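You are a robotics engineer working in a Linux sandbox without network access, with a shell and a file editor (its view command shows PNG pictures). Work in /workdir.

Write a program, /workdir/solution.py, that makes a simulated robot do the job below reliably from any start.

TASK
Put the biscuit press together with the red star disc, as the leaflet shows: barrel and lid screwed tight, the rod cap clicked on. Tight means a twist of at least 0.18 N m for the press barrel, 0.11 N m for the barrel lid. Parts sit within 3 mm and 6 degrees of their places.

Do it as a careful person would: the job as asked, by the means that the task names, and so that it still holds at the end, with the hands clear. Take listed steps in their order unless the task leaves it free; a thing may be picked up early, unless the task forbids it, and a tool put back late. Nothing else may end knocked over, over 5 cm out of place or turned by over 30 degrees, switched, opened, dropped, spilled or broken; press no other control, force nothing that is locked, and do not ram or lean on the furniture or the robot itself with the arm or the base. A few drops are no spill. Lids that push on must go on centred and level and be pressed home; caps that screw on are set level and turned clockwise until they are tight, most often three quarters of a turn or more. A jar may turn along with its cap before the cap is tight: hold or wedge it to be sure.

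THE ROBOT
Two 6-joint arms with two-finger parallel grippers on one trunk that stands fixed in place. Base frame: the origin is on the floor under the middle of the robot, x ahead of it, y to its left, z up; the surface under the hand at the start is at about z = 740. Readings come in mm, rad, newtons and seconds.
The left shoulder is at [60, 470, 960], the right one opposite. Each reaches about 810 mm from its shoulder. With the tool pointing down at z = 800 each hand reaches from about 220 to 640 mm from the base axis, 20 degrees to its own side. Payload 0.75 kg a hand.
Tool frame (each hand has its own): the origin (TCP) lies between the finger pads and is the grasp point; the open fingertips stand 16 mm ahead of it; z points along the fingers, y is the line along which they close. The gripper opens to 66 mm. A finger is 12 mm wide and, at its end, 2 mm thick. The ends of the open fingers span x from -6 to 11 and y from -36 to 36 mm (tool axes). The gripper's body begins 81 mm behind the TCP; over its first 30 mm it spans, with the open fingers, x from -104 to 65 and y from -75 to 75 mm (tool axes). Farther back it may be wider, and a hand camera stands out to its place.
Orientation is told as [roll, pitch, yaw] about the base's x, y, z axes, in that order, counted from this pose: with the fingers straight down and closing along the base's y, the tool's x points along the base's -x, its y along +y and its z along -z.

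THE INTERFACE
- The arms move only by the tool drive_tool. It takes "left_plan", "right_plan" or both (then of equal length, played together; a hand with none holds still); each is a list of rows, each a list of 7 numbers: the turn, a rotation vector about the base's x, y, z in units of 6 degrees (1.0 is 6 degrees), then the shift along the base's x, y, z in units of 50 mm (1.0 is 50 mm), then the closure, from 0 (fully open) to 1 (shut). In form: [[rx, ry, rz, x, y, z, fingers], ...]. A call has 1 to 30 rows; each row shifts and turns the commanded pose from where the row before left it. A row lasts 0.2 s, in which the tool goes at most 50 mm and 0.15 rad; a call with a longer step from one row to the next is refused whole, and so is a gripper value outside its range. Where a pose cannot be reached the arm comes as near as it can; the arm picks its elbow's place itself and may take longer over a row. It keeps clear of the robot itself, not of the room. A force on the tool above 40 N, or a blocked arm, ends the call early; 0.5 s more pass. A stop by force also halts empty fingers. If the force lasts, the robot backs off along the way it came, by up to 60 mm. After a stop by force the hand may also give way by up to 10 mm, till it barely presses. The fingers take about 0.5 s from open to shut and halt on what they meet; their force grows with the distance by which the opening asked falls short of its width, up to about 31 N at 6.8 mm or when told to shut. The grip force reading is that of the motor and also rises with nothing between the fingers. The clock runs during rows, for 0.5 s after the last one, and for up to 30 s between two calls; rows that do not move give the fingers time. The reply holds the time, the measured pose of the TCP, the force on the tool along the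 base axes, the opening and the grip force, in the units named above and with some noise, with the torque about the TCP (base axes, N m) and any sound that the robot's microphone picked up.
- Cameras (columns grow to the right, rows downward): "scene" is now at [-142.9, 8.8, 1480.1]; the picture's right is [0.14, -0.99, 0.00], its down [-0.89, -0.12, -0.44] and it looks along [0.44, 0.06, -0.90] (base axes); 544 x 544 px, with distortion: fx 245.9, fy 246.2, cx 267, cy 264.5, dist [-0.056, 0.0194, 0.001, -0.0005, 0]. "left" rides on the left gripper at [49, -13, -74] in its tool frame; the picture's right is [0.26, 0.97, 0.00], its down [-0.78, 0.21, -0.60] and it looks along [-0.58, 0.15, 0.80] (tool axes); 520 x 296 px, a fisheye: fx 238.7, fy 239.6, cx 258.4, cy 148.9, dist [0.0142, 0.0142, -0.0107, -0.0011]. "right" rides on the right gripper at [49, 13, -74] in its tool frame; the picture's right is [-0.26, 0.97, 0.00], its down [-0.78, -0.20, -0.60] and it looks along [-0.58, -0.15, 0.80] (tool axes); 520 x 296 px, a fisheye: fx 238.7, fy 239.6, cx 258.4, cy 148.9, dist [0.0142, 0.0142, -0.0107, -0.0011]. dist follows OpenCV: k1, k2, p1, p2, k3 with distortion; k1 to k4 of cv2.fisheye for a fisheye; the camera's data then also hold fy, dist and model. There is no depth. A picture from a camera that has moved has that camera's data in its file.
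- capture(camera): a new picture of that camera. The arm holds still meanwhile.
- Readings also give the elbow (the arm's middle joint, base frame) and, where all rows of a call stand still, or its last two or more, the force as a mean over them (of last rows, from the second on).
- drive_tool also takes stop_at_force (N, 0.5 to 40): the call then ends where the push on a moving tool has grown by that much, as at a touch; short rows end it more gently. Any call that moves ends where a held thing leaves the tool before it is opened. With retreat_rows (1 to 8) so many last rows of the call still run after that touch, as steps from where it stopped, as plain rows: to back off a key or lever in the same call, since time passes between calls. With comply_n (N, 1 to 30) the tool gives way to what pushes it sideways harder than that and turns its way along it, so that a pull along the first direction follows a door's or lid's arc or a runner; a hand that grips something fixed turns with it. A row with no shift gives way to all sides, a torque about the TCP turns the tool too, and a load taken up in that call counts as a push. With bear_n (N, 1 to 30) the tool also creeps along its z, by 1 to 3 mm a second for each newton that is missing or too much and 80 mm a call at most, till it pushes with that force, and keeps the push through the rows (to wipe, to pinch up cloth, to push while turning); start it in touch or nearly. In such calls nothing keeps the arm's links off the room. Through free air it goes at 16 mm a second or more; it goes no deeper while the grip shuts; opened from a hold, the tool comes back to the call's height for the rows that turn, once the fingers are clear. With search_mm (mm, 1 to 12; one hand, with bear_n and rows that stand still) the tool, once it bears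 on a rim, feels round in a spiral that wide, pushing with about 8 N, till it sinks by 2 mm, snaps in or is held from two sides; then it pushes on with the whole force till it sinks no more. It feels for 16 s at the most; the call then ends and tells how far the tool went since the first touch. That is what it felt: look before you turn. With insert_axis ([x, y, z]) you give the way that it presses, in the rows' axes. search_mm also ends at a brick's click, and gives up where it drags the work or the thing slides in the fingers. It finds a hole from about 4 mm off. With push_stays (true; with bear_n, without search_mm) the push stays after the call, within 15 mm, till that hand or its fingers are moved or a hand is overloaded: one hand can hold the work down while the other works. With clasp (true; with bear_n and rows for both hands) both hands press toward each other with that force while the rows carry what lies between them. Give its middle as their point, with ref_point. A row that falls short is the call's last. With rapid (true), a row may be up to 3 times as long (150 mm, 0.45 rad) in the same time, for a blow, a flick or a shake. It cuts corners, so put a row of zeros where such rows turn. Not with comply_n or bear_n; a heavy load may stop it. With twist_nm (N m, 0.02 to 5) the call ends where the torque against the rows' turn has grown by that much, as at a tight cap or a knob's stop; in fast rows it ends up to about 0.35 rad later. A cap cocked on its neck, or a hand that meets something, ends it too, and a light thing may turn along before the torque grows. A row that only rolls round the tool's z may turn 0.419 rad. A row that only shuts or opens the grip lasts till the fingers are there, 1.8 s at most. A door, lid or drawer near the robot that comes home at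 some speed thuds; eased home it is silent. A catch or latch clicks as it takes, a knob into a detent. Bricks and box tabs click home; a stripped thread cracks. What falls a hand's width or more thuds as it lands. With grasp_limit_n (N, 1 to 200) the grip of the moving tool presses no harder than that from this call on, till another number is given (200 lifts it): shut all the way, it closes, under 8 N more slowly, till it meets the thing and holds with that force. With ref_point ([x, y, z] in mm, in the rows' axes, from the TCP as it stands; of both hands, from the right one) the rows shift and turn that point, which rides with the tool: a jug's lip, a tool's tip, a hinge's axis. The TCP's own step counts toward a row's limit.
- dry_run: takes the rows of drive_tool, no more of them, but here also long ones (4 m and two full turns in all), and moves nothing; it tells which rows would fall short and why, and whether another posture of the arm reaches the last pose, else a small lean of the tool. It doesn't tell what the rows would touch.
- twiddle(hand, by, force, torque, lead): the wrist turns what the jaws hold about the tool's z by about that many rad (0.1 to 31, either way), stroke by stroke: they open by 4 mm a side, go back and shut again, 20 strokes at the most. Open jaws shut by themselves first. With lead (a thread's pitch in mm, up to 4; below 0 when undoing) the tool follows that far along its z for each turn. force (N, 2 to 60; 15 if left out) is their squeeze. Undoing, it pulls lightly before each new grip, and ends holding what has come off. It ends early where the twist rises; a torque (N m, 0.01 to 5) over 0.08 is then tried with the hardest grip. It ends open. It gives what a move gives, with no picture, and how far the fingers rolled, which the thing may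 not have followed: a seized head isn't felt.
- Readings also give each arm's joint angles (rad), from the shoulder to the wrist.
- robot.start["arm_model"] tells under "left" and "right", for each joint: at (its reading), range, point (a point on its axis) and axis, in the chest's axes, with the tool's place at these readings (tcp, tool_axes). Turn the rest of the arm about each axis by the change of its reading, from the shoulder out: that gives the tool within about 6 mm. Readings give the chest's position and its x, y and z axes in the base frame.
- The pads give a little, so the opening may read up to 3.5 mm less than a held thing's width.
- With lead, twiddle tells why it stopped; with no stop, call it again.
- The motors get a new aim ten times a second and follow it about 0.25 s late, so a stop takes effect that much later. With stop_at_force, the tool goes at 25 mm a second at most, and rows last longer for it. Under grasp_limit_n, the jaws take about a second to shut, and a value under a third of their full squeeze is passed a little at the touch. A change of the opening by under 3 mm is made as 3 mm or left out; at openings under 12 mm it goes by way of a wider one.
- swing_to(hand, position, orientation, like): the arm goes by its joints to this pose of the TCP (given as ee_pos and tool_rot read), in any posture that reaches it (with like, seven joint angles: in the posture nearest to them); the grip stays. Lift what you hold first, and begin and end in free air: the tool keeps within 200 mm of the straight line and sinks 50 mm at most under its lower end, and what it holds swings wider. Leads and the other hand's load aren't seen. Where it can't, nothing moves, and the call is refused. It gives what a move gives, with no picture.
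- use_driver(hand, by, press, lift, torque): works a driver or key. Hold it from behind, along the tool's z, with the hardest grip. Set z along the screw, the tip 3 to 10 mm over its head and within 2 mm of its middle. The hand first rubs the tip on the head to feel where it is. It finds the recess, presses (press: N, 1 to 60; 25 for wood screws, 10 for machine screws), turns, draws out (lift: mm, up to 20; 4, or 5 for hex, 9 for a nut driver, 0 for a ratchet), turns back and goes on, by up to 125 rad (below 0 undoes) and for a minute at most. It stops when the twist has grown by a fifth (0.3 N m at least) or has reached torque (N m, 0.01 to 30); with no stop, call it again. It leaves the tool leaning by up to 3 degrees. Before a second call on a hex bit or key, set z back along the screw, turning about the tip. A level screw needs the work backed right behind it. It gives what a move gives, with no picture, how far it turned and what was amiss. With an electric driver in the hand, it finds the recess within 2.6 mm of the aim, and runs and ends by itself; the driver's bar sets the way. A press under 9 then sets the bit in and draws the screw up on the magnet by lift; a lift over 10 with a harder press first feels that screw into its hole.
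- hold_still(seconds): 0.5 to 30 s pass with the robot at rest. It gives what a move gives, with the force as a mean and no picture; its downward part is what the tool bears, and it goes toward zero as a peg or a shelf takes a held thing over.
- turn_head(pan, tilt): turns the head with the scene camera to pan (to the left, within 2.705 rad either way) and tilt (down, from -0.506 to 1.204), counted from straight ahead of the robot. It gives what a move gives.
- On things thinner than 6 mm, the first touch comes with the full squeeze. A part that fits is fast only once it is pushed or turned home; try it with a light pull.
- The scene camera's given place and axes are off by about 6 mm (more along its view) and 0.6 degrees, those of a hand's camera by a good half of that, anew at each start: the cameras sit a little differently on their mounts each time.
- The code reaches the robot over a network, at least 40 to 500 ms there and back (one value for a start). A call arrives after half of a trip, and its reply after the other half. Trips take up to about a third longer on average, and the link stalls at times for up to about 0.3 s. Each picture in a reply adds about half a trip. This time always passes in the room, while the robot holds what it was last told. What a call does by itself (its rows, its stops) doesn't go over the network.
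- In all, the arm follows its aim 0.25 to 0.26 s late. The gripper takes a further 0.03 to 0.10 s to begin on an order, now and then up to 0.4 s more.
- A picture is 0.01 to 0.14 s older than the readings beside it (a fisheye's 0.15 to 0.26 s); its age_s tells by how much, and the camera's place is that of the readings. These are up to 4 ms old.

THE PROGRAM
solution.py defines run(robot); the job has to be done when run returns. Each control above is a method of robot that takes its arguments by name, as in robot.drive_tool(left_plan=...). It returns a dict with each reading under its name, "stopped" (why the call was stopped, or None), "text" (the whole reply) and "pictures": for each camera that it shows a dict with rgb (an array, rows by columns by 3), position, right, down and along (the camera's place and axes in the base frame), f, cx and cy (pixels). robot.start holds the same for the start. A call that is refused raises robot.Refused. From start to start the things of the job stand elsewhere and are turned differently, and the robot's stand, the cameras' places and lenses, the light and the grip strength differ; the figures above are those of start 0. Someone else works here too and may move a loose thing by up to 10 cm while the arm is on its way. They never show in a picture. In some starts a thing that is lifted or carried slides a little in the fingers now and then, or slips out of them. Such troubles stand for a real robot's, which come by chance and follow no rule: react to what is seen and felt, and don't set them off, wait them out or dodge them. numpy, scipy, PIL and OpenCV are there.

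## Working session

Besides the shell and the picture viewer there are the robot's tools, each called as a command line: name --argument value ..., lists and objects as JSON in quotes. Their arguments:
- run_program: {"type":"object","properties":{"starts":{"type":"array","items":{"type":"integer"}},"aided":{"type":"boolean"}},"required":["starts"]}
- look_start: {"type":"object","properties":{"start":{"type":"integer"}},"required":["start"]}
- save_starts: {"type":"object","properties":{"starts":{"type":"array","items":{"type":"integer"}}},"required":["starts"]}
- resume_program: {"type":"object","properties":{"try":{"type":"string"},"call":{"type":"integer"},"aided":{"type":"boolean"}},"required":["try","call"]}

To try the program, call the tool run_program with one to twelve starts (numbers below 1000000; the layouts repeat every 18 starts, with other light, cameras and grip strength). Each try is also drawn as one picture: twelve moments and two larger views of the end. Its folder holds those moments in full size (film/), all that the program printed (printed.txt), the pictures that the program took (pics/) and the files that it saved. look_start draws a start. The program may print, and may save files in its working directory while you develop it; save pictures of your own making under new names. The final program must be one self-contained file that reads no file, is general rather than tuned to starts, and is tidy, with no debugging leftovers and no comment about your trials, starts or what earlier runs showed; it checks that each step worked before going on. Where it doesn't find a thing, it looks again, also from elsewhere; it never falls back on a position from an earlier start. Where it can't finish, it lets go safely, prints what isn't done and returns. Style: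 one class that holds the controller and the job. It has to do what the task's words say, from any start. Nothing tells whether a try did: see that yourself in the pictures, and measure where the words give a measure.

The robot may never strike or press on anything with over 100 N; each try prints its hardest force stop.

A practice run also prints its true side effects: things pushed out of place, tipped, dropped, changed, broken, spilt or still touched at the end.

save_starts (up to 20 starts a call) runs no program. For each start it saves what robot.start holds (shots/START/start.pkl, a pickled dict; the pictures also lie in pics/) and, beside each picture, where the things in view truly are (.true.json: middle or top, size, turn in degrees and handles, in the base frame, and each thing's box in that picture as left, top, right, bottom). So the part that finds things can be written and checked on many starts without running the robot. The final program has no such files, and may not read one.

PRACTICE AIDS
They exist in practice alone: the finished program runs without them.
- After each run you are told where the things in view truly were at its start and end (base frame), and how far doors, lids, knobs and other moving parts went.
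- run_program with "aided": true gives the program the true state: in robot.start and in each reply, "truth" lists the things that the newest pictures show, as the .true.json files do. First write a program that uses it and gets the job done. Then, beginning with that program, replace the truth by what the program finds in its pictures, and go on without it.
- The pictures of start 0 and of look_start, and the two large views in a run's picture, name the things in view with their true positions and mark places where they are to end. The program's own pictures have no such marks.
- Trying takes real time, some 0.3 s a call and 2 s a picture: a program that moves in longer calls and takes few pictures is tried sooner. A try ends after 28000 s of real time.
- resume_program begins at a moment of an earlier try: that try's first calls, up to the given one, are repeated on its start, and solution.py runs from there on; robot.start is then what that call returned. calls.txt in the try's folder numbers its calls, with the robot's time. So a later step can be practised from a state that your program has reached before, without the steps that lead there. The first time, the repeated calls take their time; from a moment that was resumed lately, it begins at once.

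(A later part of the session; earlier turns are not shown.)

```bash
cd /workdir && ls && wc -l src/*.py && cat src/a_head.py src/b_shapes.py
```

```text
__pycache__
base.py
calls.py
cam11.pkl
crops.py
d0.old
d0.prev
d0.txt
d1.old
d1.prev
d1.txt
dbg.py
dbg2.py
det.py
det.sh
dv.py
e1.py
e10.py
e2.py
e3.py
e4.py
e5.py
e6.py
e7.py
e8.py
e9.py
ed.py
events.py
final.py
fing.py
fing2.py
fit0.py
ims0.pkl
ims1.pkl
kin2.py
lab.pkl
lab.py
lab2.py
lg.sh
mk.sh
mont.py
obs11.pkl
off.py
old
p1.py
p2.py
p3.py
p4.py
p5.py
pics
plans.py
q1.py
q2.py
q3.py
q4.py
q5.py
q6.py
q7.py
q8.py
replay.py
runs
sc.py
shots
show.py
solution.py
src
st.py
start0
stiff.py
t1.py
t10.py
t11.py
t12.py
t13.py
t2.py
t3.py
t4.py
t5.py
t6.py
t7.py
t8.py
t9.py
tab.py
trims.py
trims2.py
trims3.py
v
vis0.py
zoom.py
   156 src/a_head.py
   380 src/b_shapes.py
   347 src/c_est.py
   271 src/c_find.py
   154 src/d_motion.py
   135 src/e_plan.py
   379 src/f_job.py
   168 src/g_steps.py
   139 src/x_dev.py
  2129 total
"""Assembles the biscuit press with two soft-jointed arms and their hand cameras."""
from itertools import chain, product
from types import SimpleNamespace as Record

import cv2
import numpy as np
from scipy.spatial import ConvexHull
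from scipy.spatial.transform import Rotation

HANDS = ("left", "right")
OTHER = {"left": "right", "right": "left"}
UP = np.array([0.0, 0.0, 1.0])
DEG = np.pi / 180
TABLE_Z = 740.0
BOARD_Z = 748.0
OPEN = 66.0
HOVER = 2.5  # how high a part is lined up over a mouth
STROKE = 2.6  # how far the wrist rolls either way
PLATE_X, PLATE_Z = 175.0, 846.0  # the front edge of the plate that carries the arms

# Arm geometry (mm, rad). Joints: waist, shoulder, elbow, forearm roll, wrist pitch, wrist roll.
UPPER_ARM, FOREARM, HAND_LENGTH, UPPER_ARM_RISE = 305.84, 300.0, 199.74, 1.3748
JOINT_LOW = np.array([-3.054, -1.815, 0.035, -3.054, -1.832, -3.054])
JOINT_HIGH = np.array([3.054, 1.221, 3.106, 3.054, 2.199, 3.054])
ZERO_ERROR = np.array([0.9, 0.9, 1.1, 2.5, 2.5, 2.5]) * DEG
JOINT_DRIFT = np.array([0.08, 0.2, 0.2, 0.3, 0.3, 0.2]) * DEG
SAG = np.array([0.0, -0.015, -0.008, 0.0, 0.001, 0.0])
STIFFNESS = np.array([100.0, 170.0, 230.0, 30.0, 60.0, 15.0])  # N m / rad
TOOL_DOWN = np.diag([-1.0, 1.0, -1.0])
END_TO_TOOL = np.array([[0.0, 0.0, 1.0], [0.0, 1.0, 0.0], [-1.0, 0.0, 0.0]])

LEAST_SCORE, GOOD_SCORE = 0.28, 0.4  # the share of a model's edge points that find an edge
MANY_POINTS = 80  # a fit with fewer edge points can't show that a part has moved
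LEAST_EVIDENCE, GOOD_EVIDENCE, SURE_EVIDENCE = 0.3, 0.42, 0.5
ATTEMPTS = 8


def unit(v):
    v = np.asarray(v, float)
    return v / (np.linalg.norm(v, axis=-1, keepdims=True) + 1e-12)


def turn(vector):
    return Rotation.from_rotvec(vector).as_matrix()


def turn_vector(matrix):
    return Rotation.from_matrix(matrix).as_rotvec()


def pose(rotation=np.eye(3), position=(0.0, 0.0, 0.0)):
    """Homogeneous transforms; both arguments may be stacks."""
    shape = np.broadcast_shapes(np.shape(rotation)[:-2], np.shape(position)[:-1])
    result = np.zeros(shape + (4, 4))
    result[..., :3, :3], result[..., :3, 3], result[..., 3, 3] = rotation, position, 1.0
    return result


def shift(x=0.0, y=0.0, z=0.0):
    return pose(position=(x, y, z))


def nudge(delta):
    """The transform of a small shift and turn, given as six numbers."""
    return pose(turn(delta[3:]), delta[:3])


def difference(a, b):
    """The six numbers that nudge pose a onto pose b."""
    gap = inverse(a) @ b
    return np.r_[gap[:3, 3], turn_vector(gap[:3, :3])]


def with_noise(information, covariance):
    """The information that is left of a measurement once noise is added to it."""
    return np.linalg.solve(np.eye(len(covariance)) + information @ covariance, information)


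def inverse(transform):
    back = np.swapaxes(transform[..., :3, :3], -1, -2)
    return pose(back, -(back @ transform[..., :3, 3:])[..., 0])


def carry(transform, points):
    return points @ np.swapaxes(transform[..., :3, :3], -1, -2) + transform[..., None, :3, 3]


def adjoint(transform):
    rotation = transform[:3, :3]
    lever = np.cross(transform[:3, 3], rotation.T).T
    return np.block([[rotation, lever], [np.zeros((3, 3)), rotation]])


def align(a, b):
    """The shortest rotation that takes direction a to direction b."""
    normal = np.cross(a, b)
    if np.linalg.norm(normal) < 1e-9:
        normal = np.cross(a, [0.6, 0.8, 0.0]) * 1e-9
    return turn(unit(normal * 1e9) * np.arctan2(np.linalg.norm(normal), np.dot(a, b)))


def angle(a, b):
    return np.arccos(np.clip((unit(a) * unit(b)).sum(-1), -1, 1))


def links(shoulder, q):
    """Elbow, wrist, tool pose and forearm axes for a stack of joint vectors."""
    q = np.asarray(q)
    upper = Rotation.from_euler("ZY", np.stack([q[..., 0], q[..., 1] - UPPER_ARM_RISE], -1))
    fore = Rotation.from_euler("ZY", np.stack([q[..., 0], q[..., 1] + q[..., 2] - np.pi / 2], -1))
    end = (fore * Rotation.from_euler("XYX", q[..., 3:])).as_matrix()
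    fore = fore.as_matrix()
    elbow = shoulder + UPPER_ARM * upper.as_matrix()[..., 0]
    wrist = elbow + FOREARM * fore[..., 0]
    return elbow, wrist, pose(end @ END_TO_TOOL, wrist + HAND_LENGTH * end[..., 0]), fore


def forward(shoulder, q):
    return links(shoulder, q)[2]


def joint_twists(shoulder, q):
    """6 x 6: the tool's twist about the base origin for a turn of each joint."""
    elbow, wrist, tool, fore = links(shoulder, q)
    pitch = turn(fore[:, 0] * q[3]) @ fore[:, 1]
    axes = np.array([UP, fore[:, 1], fore[:, 1], fore[:, 0], pitch, tool[:3, 2]])
    points = np.array([shoulder, shoulder, elbow, wrist, wrist, wrist])
    return np.vstack([np.cross(points, axes).T, axes.T])


def solve_arm(shoulder, tool):
    """Both wrist postures (..., 2, 6) for a stack of tool poses; the elbow is up."""
    arm = tool[..., :3, 3] - HAND_LENGTH * tool[..., :3, 2] - shoulder
    span = np.clip(np.linalg.norm(arm, axis=-1), 20, UPPER_ARM + FOREARM - 0.01)
    rise = np.arctan2(arm[..., 2], np.hypot(arm[..., 0], arm[..., 1]))
    upper = rise + np.arccos((span**2 + UPPER_ARM**2 - FOREARM**2) / (2 * span * UPPER_ARM))
    lower = rise - np.arccos((span**2 + FOREARM**2 - UPPER_ARM**2) / (2 * span * FOREARM))
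    waist = np.arctan2(arm[..., 1], arm[..., 0])
    fore = Rotation.from_euler("ZY", np.stack([waist, -lower], -1).reshape(-1, 2)).as_matrix()
    fore = fore.reshape(waist.shape + (3, 3))
    m = np.swapaxes(fore, -1, -2) @ tool[..., :3, :3] @ END_TO_TOOL.T
    big = [waist, UPPER_ARM_RISE - upper, np.pi / 2 - UPPER_ARM_RISE + upper - lower]
    postures = [big + [np.arctan2(s * m[..., 1, 0], -s * m[..., 2, 0]),
                       s * np.arccos(np.clip(m[..., 0, 0], -1, 1)),
                       np.arctan2(s * m[..., 0, 1], s * m[..., 0, 2])] for s in (1, -1)]
    return np.stack([np.stack(p, -1) for p in postures], -2)


def dead_band(shoulder, q):
    """How far each joint's aim must lead it before friction lets it move."""
    elbow, wrist, tool, _ = links(shoulder, q)
    masses = 0.6 * elbow + 0.75 * wrist + 0.7 * (tool[..., :3, 3] - 110 * tool[..., :3, 2])
    load = 9.81e-3 * np.linalg.norm((masses - 2.05 * shoulder)[..., :2], axis=-1)
    band = np.zeros(np.shape(q)) + [1.9, 4.5, 6.3, 1.8, 2.6, 1.0]
    band[..., 1] += 2.1 * load
    return band * 1e-3


# The hand in its own frame. A finger's y counts from half the opening.
FINGER = np.array([(-1.3, 0, 16.5), (8.4, 0, 16.5), (-1.3, 2, 16.5), (8.4, 2, 16.5),
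                   (-28, 7, -58), (27, 7, -58), (-28, 29, -58), (27, 33, -56),
                   (-25, 7, -74), (25, 7, -74), (-25, 28, -74), (25, 28, -74)], float)
FINGER_EDGES = np.array([[(8.14, 1.93, 17.5), (16.81, 19.76, -25)],
                         [(-1.17, 0.15, 15), (-21.67, 5.79, -42)]])
HAND_BOXES = np.array([[(-25, -76, -105), (25, 76, -72)], [(25, -24, -90), (66, 24, -68)],
                       [(-118, -24, -152), (-25, 24, -95)], [(-42, -42, -245), (42, 42, -105)]], float)
CAMERA_MOUNTS = {
    hand: pose(Rotation.from_matrix(np.array([[-0.2558 * s, 0.9667, 0.0], [-0.7758, -0.2052 * s, -0.5967],
                                              [-0.5768, -0.1527 * s, 0.8025]]).T).as_matrix(),
               (48.56, 12.85 * s, -74.0))
    for hand, s in zip(HANDS, (-1, 1))}

# All parts are turned shapes: (radius, height, whether the corner shows as an edge), anticlockwise.
FOOT = [(0, 0, 0), (42, 0, 1), (42, 2.5, 1), (27.5, 16.5, 1), (27.5, 40, 1), (24.5, 40, 1), (24.5, 30, 0),
        (23.2, 30, 0), (23.2, 82.6, 1), (25.5, 82.6, 1), (25.5, 109.8, 1), (23.2, 109.8, 1)]
PROFILES = {name: np.array(corners, float) for name, corners in {
    "ring": [(19, 0, 0), (42, 0, 1), (42, 2.5, 1), (27.5, 16.5, 1), (27.5, 40, 1), (24.5, 40, 1),
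             (24.5, 18.2, 1), (19, 15.7, 1)],
    "disc": [(0, 0, 0), (22.9, 0.5, 1), (22.7, 7.8, 1), (0, 8, 0)],
    "barrel": [(20.7, 0, 1), (23.2, 0, 1), (23.2, 54.6, 1), (25.5, 54.6, 1), (25.5, 81.8, 1),
               (23.2, 81.8, 1), (23.2, 100, 1), (20.7, 100, 1)],
    "piston": [(0, 0, 0), (20, 0, 1), (20, 13, 1), (11, 13, 1), (11, 38, 1), (7.7, 38, 1), (5, 35.4, 1),
               (5, 10, 0), (0, 10, 0)],
    "rod": [(0, 0, 0), (5, 0, 1), (5, 125.5, 1), (3.3, 125.5, 1), (3.3, 159, 1), (0, 159, 0)],
    "socket": [(5.5, 0, 0), (11, 0, 1), (11, 30, 1), (5.5, 30, 0)],
    "racked rod": [(0, 0, 0), (11, 0, 1), (11, 30, 1), (5, 30, 0), (5, 125.5, 1), (3.3, 125.5, 1), (3.3, 159, 1),
                   (0, 159, 0)],
    "lid": [(24.5, 0, 1), (27.5, 0, 1), (27.5, 20, 1), (5.4, 20, 1), (5.4, 16, 0), (24.5, 16, 0)],
    "grip": [(3.6, 0, 1), (19, 0, 1), (23, 4, 1), (23, 20, 1), (19, 24, 1), (3.6, 24, 1)],
    "cap": [(3.6, 0, 0), (10, 0, 1), (10, 15, 1), (9, 16, 1), (0, 16, 0), (0, 10, 0), (3.6, 10, 0)],
    "open press": FOOT + [(23.2, 128, 1), (20.7, 128, 1), (20.7, 28, 0), (0, 28, 0)],
    "closed press": FOOT + [(23.2, 116, 0), (27.5, 116, 1), (27.5, 136, 1), (5.4, 136, 1), (5.4, 28, 0), (0, 28, 0)],
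    "plunger": [(0, 0, 0), (5, 0, 1), (5, 126, 0), (19, 126, 1), (23, 130, 1), (23, 146, 1), (19, 150, 1),
                (3.3, 150, 1), (3.3, 159, 1), (0, 159, 0)],
}.items()}
PROFILES["blue disc"] = PROFILES["yellow disc"] = PROFILES["disc"]
RADIUS = {name: profile[:, 0].max() for name, profile in PROFILES.items()}
HEIGHT = {name: profile[:, 1].max() for name, profile in PROFILES.items()}


def box_corners(box):
    return np.array([(x, y, z) for x in box[:, 0] for y in box[:, 1] for z in box[:, 2]])


def hand_pieces(width):
    """The corners of the convex pieces of a hand, the two fingers first."""
    finger = FINGER + (0, width / 2, 0)
    return [finger, finger * (1, -1, 1)] + [box_corners(box) for box in HAND_BOXES]


def outline(profile, eye, pitch):
    """Points, tangents and outward normals along a part's rims and contours, `pitch` rad apart as seen from eye."""
    corners = profile[:, :2]
    sides = np.roll(corners, -1, axis=0) - corners
    facing = unit(sides[:, ::-1] * (1, -1))
    rows = []
    for i, (r, z, shows) in enumerate(profile):
        if shows:
            spacing = pitch * max(np.linalg.norm(eye - z * UP), 40)
            around = np.linspace(0, 2 * np.pi, max(12, int(2 * np.pi * r / spacing)), endpoint=False)
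            normal = unit(facing[i] + facing[i - 1])
            rows += [(a, r, z, 0, 0, 1, *normal) for a in around]
        if sides[i, 1] > 1 and r > 0:
            cosine = (r - facing[i, 1] / facing[i, 0] * (eye[2] - z)) / (np.hypot(*eye[:2]) + 1e-6)
            if abs(cosine) < 1:
                count = max(1, int(angle(eye - z * UP, eye - (z + sides[i, 1]) * UP) / pitch))
                along = corners[i] + sides[i] * ((np.arange(count) + 0.5) / count)[:, None]
                for a in np.arctan2(eye[1], eye[0]) + np.arccos(cosine) * np.array([-1, 1]):
                    rows += [(a, *point, *unit(sides[i]), 0, *facing[i]) for point in along]
    a, r, z, dr, dz, da, nr, nz = np.array(rows).T[..., None]
    out, side = np.hstack([np.cos(a), np.sin(a), 0 * a]), np.hstack([-np.sin(a), np.cos(a), 0 * a])
    return r * out + z * UP, dr * out + dz * UP + da * side, nr * out + nz * UP


def behind_part(profile, points, eye):
    """Which points (in the part's frame) the part hides from eye."""
    ray = (eye - points)[:, None]
    corners = profile[:, :2]
    sides = np.roll(corners, -1, axis=0) - corners
    climb = np.where(np.abs(ray[..., 2]) < 1e-3, 1e-3, ray[..., 2])
    first, rate = (corners[:, 1] - points[:, 2:]) / climb, sides[:, 1] / climb
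    start = points[:, None, :2] + first[..., None] * ray[..., :2]
    step = rate[..., None] * ray[..., :2]
    a = (step**2).sum(-1) - sides[:, 0]**2 + 1e-12
    b = (start * step).sum(-1) - corners[:, 0] * sides[:, 0]
    square = b * b - a * ((start**2).sum(-1) - corners[:, 0]**2)
    along = (np.sqrt(np.abs(square)) * np.array([-1, 1])[:, None, None] - b) / a
    distance = first + along * rate
    return ((square > 0) & (along > 0) & (along < 1) & (distance > 0) & (distance < 1)).any((0, 2))


def behind_piece(corners, points, eye, margin):
    """Which points a convex piece, grown by margin, hides from eye."""
    planes = ConvexHull(corners).equations
    height = points @ planes[:, :3].T + planes[:, 3] - margin
    rate = (eye - points) @ planes[:, :3].T + 1e-12
    enter = np.where(rate < 0, -height / rate, 0).max(1, initial=0)
    return enter < np.where(rate > 0, -height / rate, 1).min(1, initial=1)


def project(picture, points):
    """Pixels of points given in the camera's frame."""
    x, y, z = np.moveaxis(points, -1, 0)
    k = picture.dist
    if picture.model == "fisheye":
        r = np.hypot(x, y) + 1e-9
        off = np.minimum(np.arctan2(r, z), 1.4)
        scale = off * np.polyval([*k[::-1], 1], off * off) / r
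        u, v = x * scale, y * scale
    else:
        x, y = x / z, y / z
        r2 = x * x + y * y
        scale = np.polyval([k[4], k[1], k[0], 1], r2)
        u = x * scale + 2 * k[2] * x * y + k[3] * (r2 + 2 * x * x)
        v = y * scale + k[2] * (r2 + 2 * y * y) + 2 * k[3] * x * y
    return np.stack([u * picture.f + picture.cx, v * picture.fy + picture.cy], -1)


def sample(image, pixels, border=cv2.BORDER_REPLICATE):
    pixels = pixels.astype(np.float32)
    return cv2.remap(image, pixels[..., 0], pixels[..., 1], cv2.INTER_CUBIC, borderMode=border)


def in_picture(picture, pixels):
    size = np.array(picture.rgb.shape[1::-1])
    inside = ((pixels > 3) & (pixels < size - 4)).all(-1)
    return inside & (np.linalg.norm(pixels - (picture.cx, picture.cy), axis=-1) < 255)


def find_edges(image):
    """A smoothed copy of an image, its thinned edges, and coarse and fine edge maps for 12 directions."""
    smooth = cv2.GaussianBlur(image.astype(np.float32), (0, 0), 0.7)
    toned = 20 * np.sqrt(smooth + 8)
    dx, dy = cv2.Sobel(toned, -1, 1, 0) / 8, cv2.Sobel(toned, -1, 0, 1) / 8
    xx, xy, yy = (dx * dx).sum(2), (dx * dy).sum(2), (dy * dy).sum(2)
    way = 0.5 * np.arctan2(2 * xy, xx - yy)
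    power = 0.5 * (xx + yy + np.hypot(xx - yy, 2 * xy))
    rows, columns = np.indices(power.shape, dtype=np.float32)
    edges = power / (power + 49)
    for side in (-1, 1):
        edges *= power >= cv2.remap(power, columns + side * np.cos(way), rows + side * np.sin(way), 1)
    layers = [edges * np.exp(-(np.sin(way - k * np.pi / 12) / 0.28)**2 / 2) for k in range(12)]
    maps = [np.array([np.minimum(cv2.GaussianBlur(layer, (0, 0), width) * 2.5 * width, 1) for layer in layers])
            for width in (2.2, 1.0)]
    return {"smooth": smooth, "edges": edges, "maps": maps}


def develop(shot):
    """A picture with its given pose and its edges."""
    axes = Rotation.from_matrix(np.array([shot["right"], shot["down"], shot["along"]]).T)
    return Record(**shot, **find_edges(shot["rgb"]), given=pose(axes.as_matrix(), shot["position"]),
                  red=None, filtered=False, classes=None)


def red_only(picture):
    """The picture as seen through a filter that leaves only the edges of red things."""
    if picture.red is None:
        redness = np.maximum(picture.rgb @ np.array([[0.7], [-1.4], [0.7]]) + 60, 50)
        picture.red = Record(**{**vars(picture), **find_edges(np.repeat(redness, 3, axis=2)), "filtered": True})
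    return picture.red


def edge_candidates(picture, pixels, normals, reach):
    """Offsets and weights of the colour steps found along each normal."""
    steps = np.arange(-reach - 1, reach + 1.01, 0.25)
    line = pixels[:, None] + normals[:, None] * steps[:, None]
    across = normals[:, None, ::-1] * (1, -1)
    colours = sum(sample(picture.smooth, line + side * across) for side in (-1, 0, 1)) / 3
    slope = np.linalg.norm(colours[:, 4:] - colours[:, :-4], axis=2)
    before, here, after = slope[:, :-2], slope[:, 1:-1], slope[:, 2:]
    peak = (here > before) & (here >= after)
    offsets = steps[3:-3] + 0.125 * peak * (before - after) / np.minimum(before + after - 2 * here, -1e-6)
    return offsets, peak * here**2 / (here**2 + 12**2)


def skin(profile, spacing=7.0):
    """Points all over a part's surface."""
    corners = profile[:, :2]
    rings = np.vstack([np.linspace(a, b, int(np.linalg.norm(b - a) / spacing) + 1, endpoint=False)
                       for a, b in zip(corners, np.roll(corners, -1, axis=0))])
    return np.array([(r * np.cos(a), r * np.sin(a), z) for r, z in rings
                     for a in np.linspace(0, 2 * np.pi, int(2 * np.pi * r / spacing) + 1, endpoint=False)])


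def circle(radius, height):
    around = np.arange(12) * np.pi / 6
    return np.stack([radius * np.cos(around), radius * np.sin(around), 0 * around + height], -1)


def drum(radius, low, high):
    return np.vstack([circle(radius, low), circle(radius, high)])


def grasp_pose(hold, spin, lean):
    """Tool poses in a part's frame for a way of holding it."""
    spin, lean = np.broadcast_arrays(spin, lean)
    rotation = turn(spin[..., None] * UP) @ TOOL_DOWN @ turn(lean[..., None] * (0, 1, 0))
    return pose(rotation, hold.height * UP) @ shift(*-hold.point)


def spread_at(pivot, spread):
    """The covariance of a small move that is given by its six spreads in a frame `pivot`."""
    return adjoint(pivot) @ np.diag(np.square(spread)) @ adjoint(pivot).T


def slack(sideways, along, tilt, height=0.0):
    """The covariance of a part's move: across and along its axis, and by degrees about a point on that axis."""
    return spread_at(shift(z=height), [sideways, sideways, along, tilt * DEG, tilt * DEG, 1e-3])


def free_play(name):
    return slack(1.5, 1.5, 2, HEIGHT.get(name, 0) / 2)


def ramp(values, zero, one):
    return np.clip((values - zero) / (one - zero), 0, 1)


def table_colour(picture):
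    """The colour of the table, which is the greenest large thing in the work area."""
    pixels = project(picture, carry(inverse(picture.given), GROUND[30:250:3, 35:-35:3].reshape(-1, 3)))
    colours = sample(picture.smooth, pixels[in_picture(picture, pixels)][None])[0]
    colours = colours[colours[:, 1] > 0.4 * np.percentile(colours[:, 1], 80)]
    order = np.argsort(colours[:, 1] / (colours[:, 0] + 1))
    return np.median(colours[order[int(0.7 * len(order)):int(0.9 * len(order))]], 0)


def colour_classes(picture, table):
    """How much each pixel looks like each colour, judged against the table's."""
    r, g, b = np.moveaxis(np.log((picture.smooth + 4) / (table + 4)), -1, 0)
    warm, cold = r - g, b - g
    grey = ramp(warm, 0.02, 0.07) * ramp(warm, 0.45, 0.28) * ramp(cold, -0.01, 0.05)
    yellow = ramp(cold + 0.8 * np.abs(warm), -0.06, -0.14) * ramp(g, -0.3, 0.0)
    dark = ramp(g, -0.8, -1.3)
    return {"table": ramp(np.hypot(warm, cold), 0.11, 0.06) * (1 - dark),
            "wood": ramp(warm, 0.03, 0.09) * ramp(cold, 0.0, -0.05) * (1 - dark),
            "metal": np.maximum(grey, dark), "white": grey * ramp(g, -0.3, 0.0), "hole": ramp(g, 0.25, -0.4),
            "black": np.maximum(grey * ramp(g, 0.0, -0.15), dark), "yellow": yellow,
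            "red": ramp(warm, 0.45, 0.7) * ramp(cold, -0.35, -0.15),
            "teal": ramp(warm, -0.15, -0.3) * ramp(cold, 0.45, 0.3),
            "blue": ramp(cold, 0.3, 0.5) * ramp(warm, 0.0, -0.1),
            "brown": ramp(warm, 0.25, 0.38) * ramp(cold, -0.12, -0.25) * ramp(g, 0.15, -0.1)}


def cover(picture, pieces):
    """The mask of the pixels that convex pieces cover; their corners are given in the camera's frame."""
    mask = np.zeros(picture.rgb.shape[:2], np.uint8)
    for corners in pieces:
        points = np.linspace(corners[:, None], corners[None], 5).reshape(-1, 3)
        pixels = project(picture, points[points[:, 2] > 1]).round().astype(np.int32)
        if len(pixels):
            cv2.fillConvexPoly(mask, cv2.convexHull(pixels), 1)
    return mask


def part_pieces(name, seen):
    corners = PROFILES[name][:, :2]
    return [carry(seen, np.vstack([circle(*a), circle(*b)])) for a, b in zip(corners, corners[1:]) if b[1] > a[1]]


def shades(picture, top, radii):
    """The brightness round circles on a face whose pose is given in the camera's frame."""
    return sample(picture.smooth.mean(2), project(picture, carry(top, np.array([circle(r, 0) for r in radii]))))


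def grown(mask, pixels):
    return cv2.dilate(mask, np.ones((2 * pixels + 1,) * 2, np.uint8))


def blur(plan, radius):
    return cv2.GaussianBlur(plan.astype(np.float32), (0, 0), radius / CELL)


def spacing_from(point):
    """How far each cell of the ground is from a point, seen from above."""
    return np.linalg.norm((GROUND - point)[..., :2], axis=-1)


def resting_axes(tilts):
    """Directions that a part's axis may have, for tilts from the vertical in degrees."""
    return [np.array([np.sin(tilt) * np.cos(a), np.sin(tilt) * np.sin(a), np.cos(tilt)])
            for tilt in np.array(tilts) * DEG
            for a in np.linspace(0, 2 * np.pi, 1 + int(13 * np.sin(tilt)), endpoint=False)]


def resting_poses(name, spot):
    """The ways in which a part can be put down at a spot."""
    tilts = {"barrel": (0, 90), "lid": (0, 90), "piston": (0, 110), "cap": (0, 102), "rod": (90,)}.get(name, (0,))
    poses = [pose(align(UP, axis), spot) @ shift(z=-HEIGHT[name] / 2) for axis in resting_axes(tilts)]
    return [shift(z=spot[2] - carry(part, SKINS[name])[:, 2].min()) @ part for part in poses]


CELL = 2.0
GROUND = np.stack(np.broadcast_arrays(np.arange(200, 780, CELL)[:, None], np.arange(-520, 520, CELL), TABLE_Z), -1)
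LEAFLET = np.array([(0, -210, 0), (0, 210, 0), (96.5, 210, 265), (96.5, -210, 265)])
SKINS = {name: skin(profile) for name, profile in PROFILES.items()}
SKINS["leaflet"] = np.vstack([np.linspace(np.linspace(*LEAFLET[:2], 43), np.linspace(*LEAFLET[:1:-1], 43), 29)
                              .reshape(-1, 3) + (depth, 0, 0) for depth in (-2, 30, 70)])

# How each part is spotted: the colour of a patch on it, the share of the patch that shows it, the patch's
# radius and extent, and the tilts to try.
MARKS = {name: Record(colour=colour, share=share, radius=radius, low=low, high=high, tilts=tilts)
         for name, (colour, share, radius, low, high, tilts) in {
             "disc": ("red", 0.55, 22, 0, 8, (0,)),
             "blue disc": ("blue", 0.55, 22, 0, 8, (0,)),
             "yellow disc": ("yellow", 0.55, 22, 0, 8, (0,)),
             "barrel": ("teal", 0.28, 19, 60, 77, (90, 0, 180)),
             "lid": ("teal", 0.55, 26, 0, 20, (0, 18, 180, 90)),
             "ring": ("metal", 0.5, 30, 0, 36, (0,)),
             "piston": ("white", 0.55, 16, 2, 22, (0, 22, 108, 180)),
             "racked rod": ("brown", 0.55, 10, 0, 28, (0,)),
             "grip": ("wood", 0.55, 21, 2, 24, (0, 26, 90)),
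             "cap": ("black", 0.45, 9, 1, 15, (0, 28, 90)),
             "rod": ("metal", 0.55, 4, 20, 120, (90, 0)),
             "open press": ("teal", 0.28, 19, 88, 105, (0,)),
             "closed press": ("teal", 0.55, 24, 116, 136, (0,)),
         }.items()}
AT_THE_START = list(MARKS)[:10]

SPINS = np.arange(0, 360, 15) * DEG
FLAT_LEANS = (-12, 0, -24, 12)
STEEP_LEANS = (0, -12, 12, -24, 24, -36, 36, -48, 48, -60, 60)
SIDE_LEANS = (-90, 90, -75, 75, -105, 105)
BACK_LEANS = (-120, 120, -132, 132, -138, 138, -144, 144)


def way_to_hold(radius, height, point, standoff, leans):
    """The pads meet a radius at a height on the part's axis, at a point of the tool; the best lean is first."""
    return Record(radius=radius, height=height, point=np.array(point, float), standoff=standoff, leans=leans)


# The holds with which a part can be put in its place.
HOLDS = {
    "ring": [way_to_hold(27.5, 32, (3, 0, 6), 24, STEEP_LEANS)],
    "disc": [way_to_hold(23, 5.2, (3.5, 0, 14.5), 12, (0, -8, 8))],
    "barrel": [way_to_hold(25.5, 64, (3, 0, 7), 40, (60, 50, -60, 72, -50, -72, 85, -85, -36, -24, -12, 0))],
    "piston": [way_to_hold(11, 31, (3, 0, 9), 22, FLAT_LEANS + SIDE_LEANS)],
    "rod": [way_to_hold(3.3, 140, (3, 0, 6), 32, (12, 6, 0, 18, 24, -6, 32, -12, 40)),
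            way_to_hold(3.3, 134, (3.5, 0, 13.5), 25, (-60, 60) + SIDE_LEANS[:4])],
    "lid": [way_to_hold(27.5, 14, (2, 0, 9), 20, FLAT_LEANS), way_to_hold(27.5, 10, (3, 0, 9), 34, SIDE_LEANS)],
    "grip": [way_to_hold(23, 14, (3, 0, 9), 24, FLAT_LEANS), way_to_hold(23, 12, (3, 0, 9), 30, SIDE_LEANS)],
    "cap": [way_to_hold(10, 10, (3, 0, 11), 18, FLAT_LEANS), way_to_hold(10, 8, (3.5, 0, 12), 18, SIDE_LEANS)],
    "open press": [way_to_hold(25.5, 96, (3, 0, 7), 40, (-48, -60, 48, 60, -36, 36))],
    "closed press": [way_to_hold(27.5, 126, (3, 0, 7), 40, (-48, -60, 48, 60, -36, 36))],
}
SCREWING_HOLDS = {"barrel": way_to_hold(23.2, 88, (1.5, 0, 15), 24, (0,)),
                  "lid": way_to_hold(27.5, 10, (1.5, 0, 15), 22, (0,))}
OVER_THE_CAP = way_to_hold(10, 23, (3.5, 0, 16.5), 10, (0,))
OVER_THE_DISC = way_to_hold(5, 49, (3.5, 0, 16.5), 14, (0,))

# The holds with which a part can at least be moved.
SPARE_HOLDS = {name: [way_to_hold(hold.radius, hold.height, hold.point, hold.standoff,
                                  STEEP_LEANS + SIDE_LEANS + BACK_LEANS) for hold in holds]
               for name, holds in HOLDS.items()}
SPARE_HOLDS["barrel"] += [way_to_hold(23.2, height, (3, 0, 7), 40, SIDE_LEANS) for height in (42, 28, 16, 90)]
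SPARE_HOLDS["piston"].append(way_to_hold(20, 6.5, (3, 0, 9), 30, SIDE_LEANS + BACK_LEANS))
SPARE_HOLDS["rod"].append(way_to_hold(5, 80, (3.5, 0, 13), 20, SIDE_LEANS))

# Heights of each part's underside over the ring's foot: where it comes onto the press, the lowest that the
# hand takes it, and the range in which it sits; then the degrees by which it may lean there, and its play.
SEATS = {name: Record(entry=entry, end=end, low=low, high=high, lean=lean * DEG, play=play)
         for name, (entry, end, low, high, lean, play) in {
             "disc": (40, 37, 12, 34, 12, slack(0.4, 0.3, 0.6, 4)),
             "barrel": (40, 35, 25, 38, 8, slack(0.25, 0.3, 0.4, 6)),
             "piston": (128, 106, 25, 120, 9, slack(0.3, 0.8, 0.9, 6)),
             "rod": (150, 41, 37, 45, 4, slack(0.12, 0.4, 0.9, -7)),
             "lid": (200, 124, 113, 127.5, 8, slack(0.25, 0.3, 0.5, 6)),
             "grip": (200, 167, 163, 171.5, 8, slack(0.2, 0.4, 0.6, 12)),
             "cap": (200, 191, 187, 198, 8, slack(0.25, 0.4, 0.6, 8)),
         }.items()}
CAP_OVER = pose(TOOL_DOWN, HEIGHT["cap"] * UP)
STANDING = slack(1.5, 0.07, 0.1)
BEARINGS = np.array([85, 40, 125]) * DEG  # from ahead toward its own side: where a hand watches from
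SEARCH = [np.zeros(2)] * 2 + [np.sqrt(k) * np.array([np.cos(2.4 * k), np.sin(2.4 * k)]) for k in range(1, 8)]
SURVEY = ((300, 230, -6), (340, 230, 14), (300, 70, 0), (370, 340, 12), (380, 80, 20), (300, 340, -10),
          (270, 140, -18), (430, 220, 28))
```

```bash
cd /workdir && cat src/c_find.py
```

```text
    # ---- Finding

    def map_table(self):
        """Finds the leaflet, and the table between it and the boards, in the scene camera's picture."""
        picture = develop(self.robot.capture(camera="scene")["pictures"]["scene"])
        pixels = project(picture, carry(inverse(picture.given), GROUND))
        classes = colour_classes(picture, table_colour(picture))
        taken = blur(sample(classes["table"] * (picture.smooth[..., 0] < 240), pixels), 4) < 0.5
        taken = cv2.morphologyEx(taken.astype(np.uint8), cv2.MORPH_CLOSE, np.ones((7, 7)))
        self.bare_table = 1 - grown(cv2.morphologyEx(taken, cv2.MORPH_OPEN, np.ones((61, 61))), 2)
        paper = sample(classes["white"], pixels)
        grid = np.stack(np.meshgrid(*[np.arange(-260, 261, CELL)] * 2, [0], indexing="ij"), -1)[:, :, 0]
        best = (0.5, None)
        for yaw in np.arange(-30, 31, 2) * DEG:
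            depth, side, _ = np.moveaxis(grid @ turn(yaw * UP), -1, 0)
            low, side = (depth > 0) & (depth < 40), np.abs(side)
            zones = [(1.0, low & (side < 205)), (-0.7, (depth < 0) & (depth > -20) & (side < 205)),
                     (0.3, low & (side > 180) & (side < 210)), (-0.6, low & (side > 215) & (side < 245))]
            merit = cv2.filter2D(paper, -1, sum(weight * zone / zone.sum() for weight, zone in zones),
                                 borderType=cv2.BORDER_CONSTANT)
            foot = GROUND.reshape(-1, 3)[merit.argmax()]
            best = max(best, (merit.max(), pose(turn(yaw * UP), foot)), key=lambda option: option[0])
        if best[1] is not None:
            self.put("leaflet", None, best[1], np.diag([18, 12, 3, 1 * DEG, 1 * DEG, 2 * DEG])**2)

    def open_ground(self):
        """The mask of the ground that is within reach and not behind the leaflet."""
        mask = np.min([spacing_from(arm.shoulder) for arm in self.arms.values()], 0) < 720
        if "leaflet" in self.bodies:
            depth, side, _ = np.moveaxis(carry(inverse(self.where("leaflet")), GROUND), -1, 0)
            mask &= (depth < 30) | (np.abs(side) > 200 + 0.15 * depth)
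        return mask

    def colours(self, picture):
        if picture.classes is None:
            if picture.hand not in self.table_colours:
                self.table_colours[picture.hand] = table_colour(picture)
            picture.classes = colour_classes(picture, self.table_colours[picture.hand])
        return picture.classes

    def unclaimed(self, picture, name):
        """The mask of the pixels that show neither a hand nor another part."""
        pieces = [corners for corners, _ in self.blockers(name, picture.camera, picture.hand)[1]]
        for other in (self.bodies.keys() & PROFILES.keys()) - {name}:
            pieces += part_pieces(other, self.relative(other, picture.camera)[0])
        return 1 - grown(cover(picture, pieces), 1)

    def candidates(self, picture, free, name):
        """Points on the sight lines to the patches that may be a part's mark, each with its height on the part."""
        mark, classes, points = MARKS[name], self.colours(picture), GROUND + 18 * UP
        pixels = project(picture, carry(inverse(self.where(picture.camera)), points))
        signs = [(mark.colour, mark.radius, (mark.low + mark.high) / 2, classes["table"] + classes["wood"])]
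        if name == "grip":  # on a board, only its hole gives it away
            signs.insert(0, ("hole", 4, mark.high, 0.45 * classes["wood"]))
        for colour, radius, height, around in signs:
            patch, around = (sample(plan * free.astype(np.float32), pixels, cv2.BORDER_CONSTANT)
                             for plan in (classes[colour], around))
            response = blur(patch, 0.55 * radius) - blur(patch, 1.3 * radius)
            response *= ramp(blur(around, 2 * radius), 0.15, 0.4) * self.open_ground() * in_picture(picture, pixels)
            peaks = (response > 0.08) & (response == cv2.dilate(response, np.ones((9, 9))))
            yield from ((point, height) for point in points[peaks][np.argsort(-response[peaks])[:4]])

    def evidence(self, picture, free, name, fit):
        """How well a fit and the picture explain each other; nothing if the colours are wrong."""
        if (fit is None or fit.merit < 0.35
                or in_picture(picture, project(picture, carry(fit.pose, SKINS[name]))).mean() < 0.8):
            return 0
        mark, classes = MARKS[name], self.colours(picture)
        patch = cover(picture, [carry(fit.pose, drum(mark.radius, mark.low, mark.high))]) > 0
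        whole = cover(picture, part_pieces(name, fit.pose))
        around = grown(whole, 5) > grown(whole, 2)
        own, ground = classes[mark.colour], classes["table"] + classes["wood"]
        if free[whole > 0].mean() < 0.75 or ground[around].mean() < 0.33 or (own * free)[patch].mean() < mark.share:
            return 0
        rise = (self.where(picture.camera) @ fit.pose)[2, 2]
        if own[around].mean() > 0.25 and (name == "cap" or name == "grip" and rise < 0.7):
            return 0  # it is the corner of a shadow or a board
        top = fit.pose @ shift(z=HEIGHT[name])
        if name == "lid" and abs(rise) < 0.5 and inverse(top)[2, 3] > 0:
            middle, rim = np.median(shades(picture, top, (14, 26)), axis=1)
            if middle < 0.65 * rim:
                return 0  # what is taken for its top is its mouth
        facing = (fit.normals @ circle(1, 0)[:6, :2].T)**4
        if (fit.support @ facing / facing.sum(0)).min() < 0.66 * fit.score and name != "rod":
            return 0  # it is borne out by edges of one direction only
        drawn = np.zeros_like(whole)
        drawn[tuple(fit.pixels.round().astype(int).T[::-1])] = 1
        edges = picture.edges * grown(whole, 2) * free
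        explained = (edges * grown(drawn, 1)).sum() / edges.sum()
        return (fit.merit + 0.04 * (rise > np.cos(10 * DEG))) * fit.count / (fit.count + 30) * (0.4 + explained)

    def detect(self, picture, name, least=LEAST_EVIDENCE):
        """Looks all over a picture for a part that lies loose, in any way that it may lie."""
        mark, camera, free = MARKS[name], self.where(picture.camera), self.unclaimed(picture, name)
        best = None
        for point, height in self.candidates(picture, free, name):
            spread = slack(5, 5, 3 if len(mark.tilts) == 1 else 8, height)
            ray = unit(point - camera[:3, 3])
            for axis in resting_axes(mark.tilts):
                guess = pose(align(UP, axis)) @ shift(z=-height)
                rise = BOARD_Z - carry(guess, SKINS[name])[:, 2].min() - camera[2, 3]
                guess = shift(*(camera[:3, 3] + ray * rise / ray[2])) @ guess
                along = np.r_[ray @ guess[:3, :3], 0, 0, 0]
                fit = self.match(picture, name, inverse(camera) @ guess, spread + 12**2 * np.outer(along, along))
                evidence = self.evidence(picture, free, name, fit)
                if evidence > least:
                    best, least = fit, evidence
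            if best and least > SURE_EVIDENCE:
                break
        self.last_fit = best
        if best:
            self.enter(picture, name, best)
            self.bodies[name].evidence = least
        return best is not None

    def enter(self, picture, name, fit):
        """Takes in a part that was detected, afresh unless it lies as it was thought to."""
        found, as_known = self.where(picture.camera) @ fit.pose, False
        if name in self.bodies and self.bodies[name].parent is None:
            known = self.where(name)
            same = found @ CAP_OVER if name == "cap" and found[:3, 2] @ known[:3, 2] < -0.7 else found
            same = pose(align(known[:3, 2], same[:3, 2]) @ known[:3, :3], same[:3, 3])
            change, found = inverse(found) @ same, same
            fit.pose, fit.information = fit.pose @ change, adjoint(change).T @ fit.information @ adjoint(change)
            as_known = np.linalg.norm((found - known)[:3, 3]) < 40 and angle(found[:3, 2], known[:3, 2]) < 12 * DEG
        if not (as_known and self.fuse(picture, name, fit)):
            self.put(name, None, found, slack(60, 60, 30), STANDING if name == "racked rod" else None)
            self.fuse(picture, name, fit)
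            self.settle(name)

    def scan(self, hand, names):
        """Checks the named parts in a new picture, and looks for better places for those in doubt."""
        picture = self.take_picture(hand)
        for name in [name for name in names if name in self.bodies]:
            fit = self.track(picture, name)
            evidence = self.evidence(picture, self.unclaimed(picture, name), name, fit)
            if evidence > LEAST_EVIDENCE and self.fuse(picture, name, fit):
                self.bodies[name].evidence = max(evidence, self.bodies[name].evidence) + 0.05
        for name in names:
            if self.certainty(name) < SURE_EVIDENCE:
                self.detect(picture, name, max(self.certainty(name), LEAST_EVIDENCE))
        if "leaflet" in self.bodies:
            free = 1 - grown(1 - self.unclaimed(picture, "leaflet"), 4)
            picture.maps = [maps * free for maps in picture.maps]
            self.sight_edges(picture, "leaflet", 5, 2 * DEG)

    def certainty(self, name):
        return self.bodies[name].evidence if name in self.bodies else 0

    def settle(self, name):
        """Tells the filter that a part rests on the table or a board; the ring and the rod stand upright."""
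        part = self.where(name)
        floor, doubt = {"ring": (TABLE_Z, 1), "racked rod": (BOARD_Z, 1)}.get(name, (BOARD_Z + 5 * ("disc" in name), 5))
        resting = shift(z=floor - carry(part, SKINS[name])[:, 2].min()) @ part
        row = np.r_[part[2, :3], 0, 0, 0] / doubt
        information = np.outer(row, row)
        if len(MARKS[name].tilts) == 1 and part[2, 2] > np.cos(12 * DEG):
            resting = pose(align(part[:3, 2], UP) @ part[:3, :3], (*part[:2, 3], floor))
            information[3:5, 3:5] += np.eye(2) / (0.4 * doubt * DEG)**2
        self.correct(name, None, resting, information)

    def overviews(self):
        """Brings the hands in turn to poses from which they overlook the table."""
        for x, y, lean in SURVEY:
            for hand in HANDS:
                side = np.sign(self.arms[hand].shoulder[1])
                tool = pose(turn([0, -lean * DEG, 0]) @ TOOL_DOWN, (x, y * side, 1000))
                q, cost = self.rate_poses(hand, tool[None, None], OPEN, self.obstacles(hand, other_arm=False))
                if np.isfinite(cost[0]) and not self.riders(hand):
                    self.make_room(hand, tool[:3, 3])
                    self.set_fingers(hand, OPEN)
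                    self.travel(hand, q[0])
                    yield hand

    def survey(self):
        """Calibrates the cameras, maps the table and finds the parts."""
        for hand in HANDS:
            self.set_fingers(hand, OPEN)
            self.sight_edges(self.take_picture(hand), hand, 0.25, 0.2 * DEG)
            self.swing_by_robot(hand, self.home(hand))
        self.map_table()
        for count, hand in enumerate(self.overviews()):
            self.scan(hand, AT_THE_START)
            if count >= 3 and min(map(self.certainty, AT_THE_START)) > LEAST_EVIDENCE + 0.05:
                break

    def views_of(self, point, distances):
        """Brings a free hand to look down on a point from several sides."""
        free = [hand for hand in HANDS if not self.riders(hand)]
        hand = min(free, key=lambda side: np.linalg.norm(self.where(side)[:3, 3] - point))
        self.make_room(hand, point)
        x, y, _ = self.arms[hand].shoulder - point
        for aside in (0, 55 * DEG, -55 * DEG):
            if self.watch(hand, point, np.arctan2(y, x) + aside, 2, distances, (0, 12, 24)):
                yield hand

    def find_loose(self, name):
        """Looks for a part round its last place, and then all over the table."""
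        views = self.overviews()
        self.base_placed &= name != self.base
        if name in self.bodies:
            self.attach(name, None)
            self.bodies[name].play = STANDING if name == "racked rod" else free_play(name)
            views = chain(self.views_of(np.r_[self.middle(name)[:2], BOARD_Z], (290, 330)), views)
        for hand in views:
            self.scan(hand, [name])
            if self.certainty(name) > GOOD_EVIDENCE:
                return
        if not self.certainty(name):
            raise RuntimeError(f"the {name} can't be found")

    def seat(self, name, local, doubt):
        """Tells the filter that a part is on the press, at a pose whose height is known to `doubt`."""
        self.put(name, self.base, local, 6 * SEATS[name].play + slack(0, doubt, 0), SEATS[name].play)
        self.bodies[name].evidence = SURE_EVIDENCE

    def find_on_press(self, name):
        """Looks for a part on the press: where it should be, else wherever it may have come to rest there."""
        if name == "disc":  # its edges hardly show down in the ring, so it is checked by colour and by touch
            self.seat(name, shift(z=20), 0.3)
            return True
        body = self.bodies[name]
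        guesses = [(body.local, LEAST_SCORE + 0.05)] if body.parent == self.base else []
        guesses += [(shift(z=z), GOOD_SCORE) for z in np.arange(SEATS[name].low + 3, SEATS[name].entry + 8, 9)]
        point, last = carry(self.where(self.base) @ guesses[0][0], UP[None] * HEIGHT[name] / 2)[0], self.where(name)
        near = [hand for hand in HANDS if np.linalg.norm(self.where(hand + " camera")[:3, 3] - point) < 270]
        near.sort(key=lambda hand: np.linalg.norm(self.where(hand)[:3, 3] - point))
        press_seen = False
        for hand in chain(near, self.views_of(point, (190, 220, 250))):
            picture, fits = self.take_picture(hand), []
            press_seen |= bool(self.observe(picture, self.base))
            for guess, least in guesses:
                self.seat(name, guess, 2.5)
                fit = self.track(picture, name)
                if fit and fit.count > 50 and fit.score > least:
                    fits.append((fit.merit - least, guess, fit))
                    if least < GOOD_SCORE and fit.score > GOOD_SCORE + 0.05:
                        break
            if fits and press_seen:
                _, guess, fit = max(fits, key=lambda option: option[0])
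                self.seat(name, guess, 2.5)
                if self.fuse(picture, name, fit):
                    return True
            self.put(name, None, last, free_play(name))
        if not press_seen:
            self.doubt(self.base, "has gone")
        return False

    def locate(self, name):
        """Looks for a part unless its place is well known."""
        if self.certainty(name) > GOOD_EVIDENCE:
            return
        near = name in SEATS and name in self.bodies and np.linalg.norm(self.relative(name, self.base)[0][:2, 3]) < 40
        if not (near and self.find_on_press(name)):
            self.find_loose(name)

    def doubt(self, name, trouble):
        """Gives up on the present attempt; the part will be looked for in the next."""
        self.bodies[name].evidence = 0
        raise RuntimeError(f"the {name} {trouble}")

    def free_spot(self, radius, cost, ignore):
        """The spot of least cost among those with bare table all round; the ignored parts are about to move."""
        bare = self.bare_table.copy()
        for name in (self.bodies.keys() & PROFILES.keys()) - set(ignore):
            shadow = (carry(self.where(name), SKINS[name]) - GROUND[0, 0])[:, 1::-1] / CELL
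            cv2.fillConvexPoly(bare, cv2.convexHull(shadow.astype(np.int32)), 0)
        room = CELL * cv2.distanceTransform(np.pad(bare, 1), cv2.DIST_L2, 5)[1:-1, 1:-1]
        cost = cost + 3 * np.maximum(radius + 30 - room, 0) + 20 * np.maximum(radius + 12 - room, 0)
        return GROUND.reshape(-1, 3)[cost.argmin()]
```

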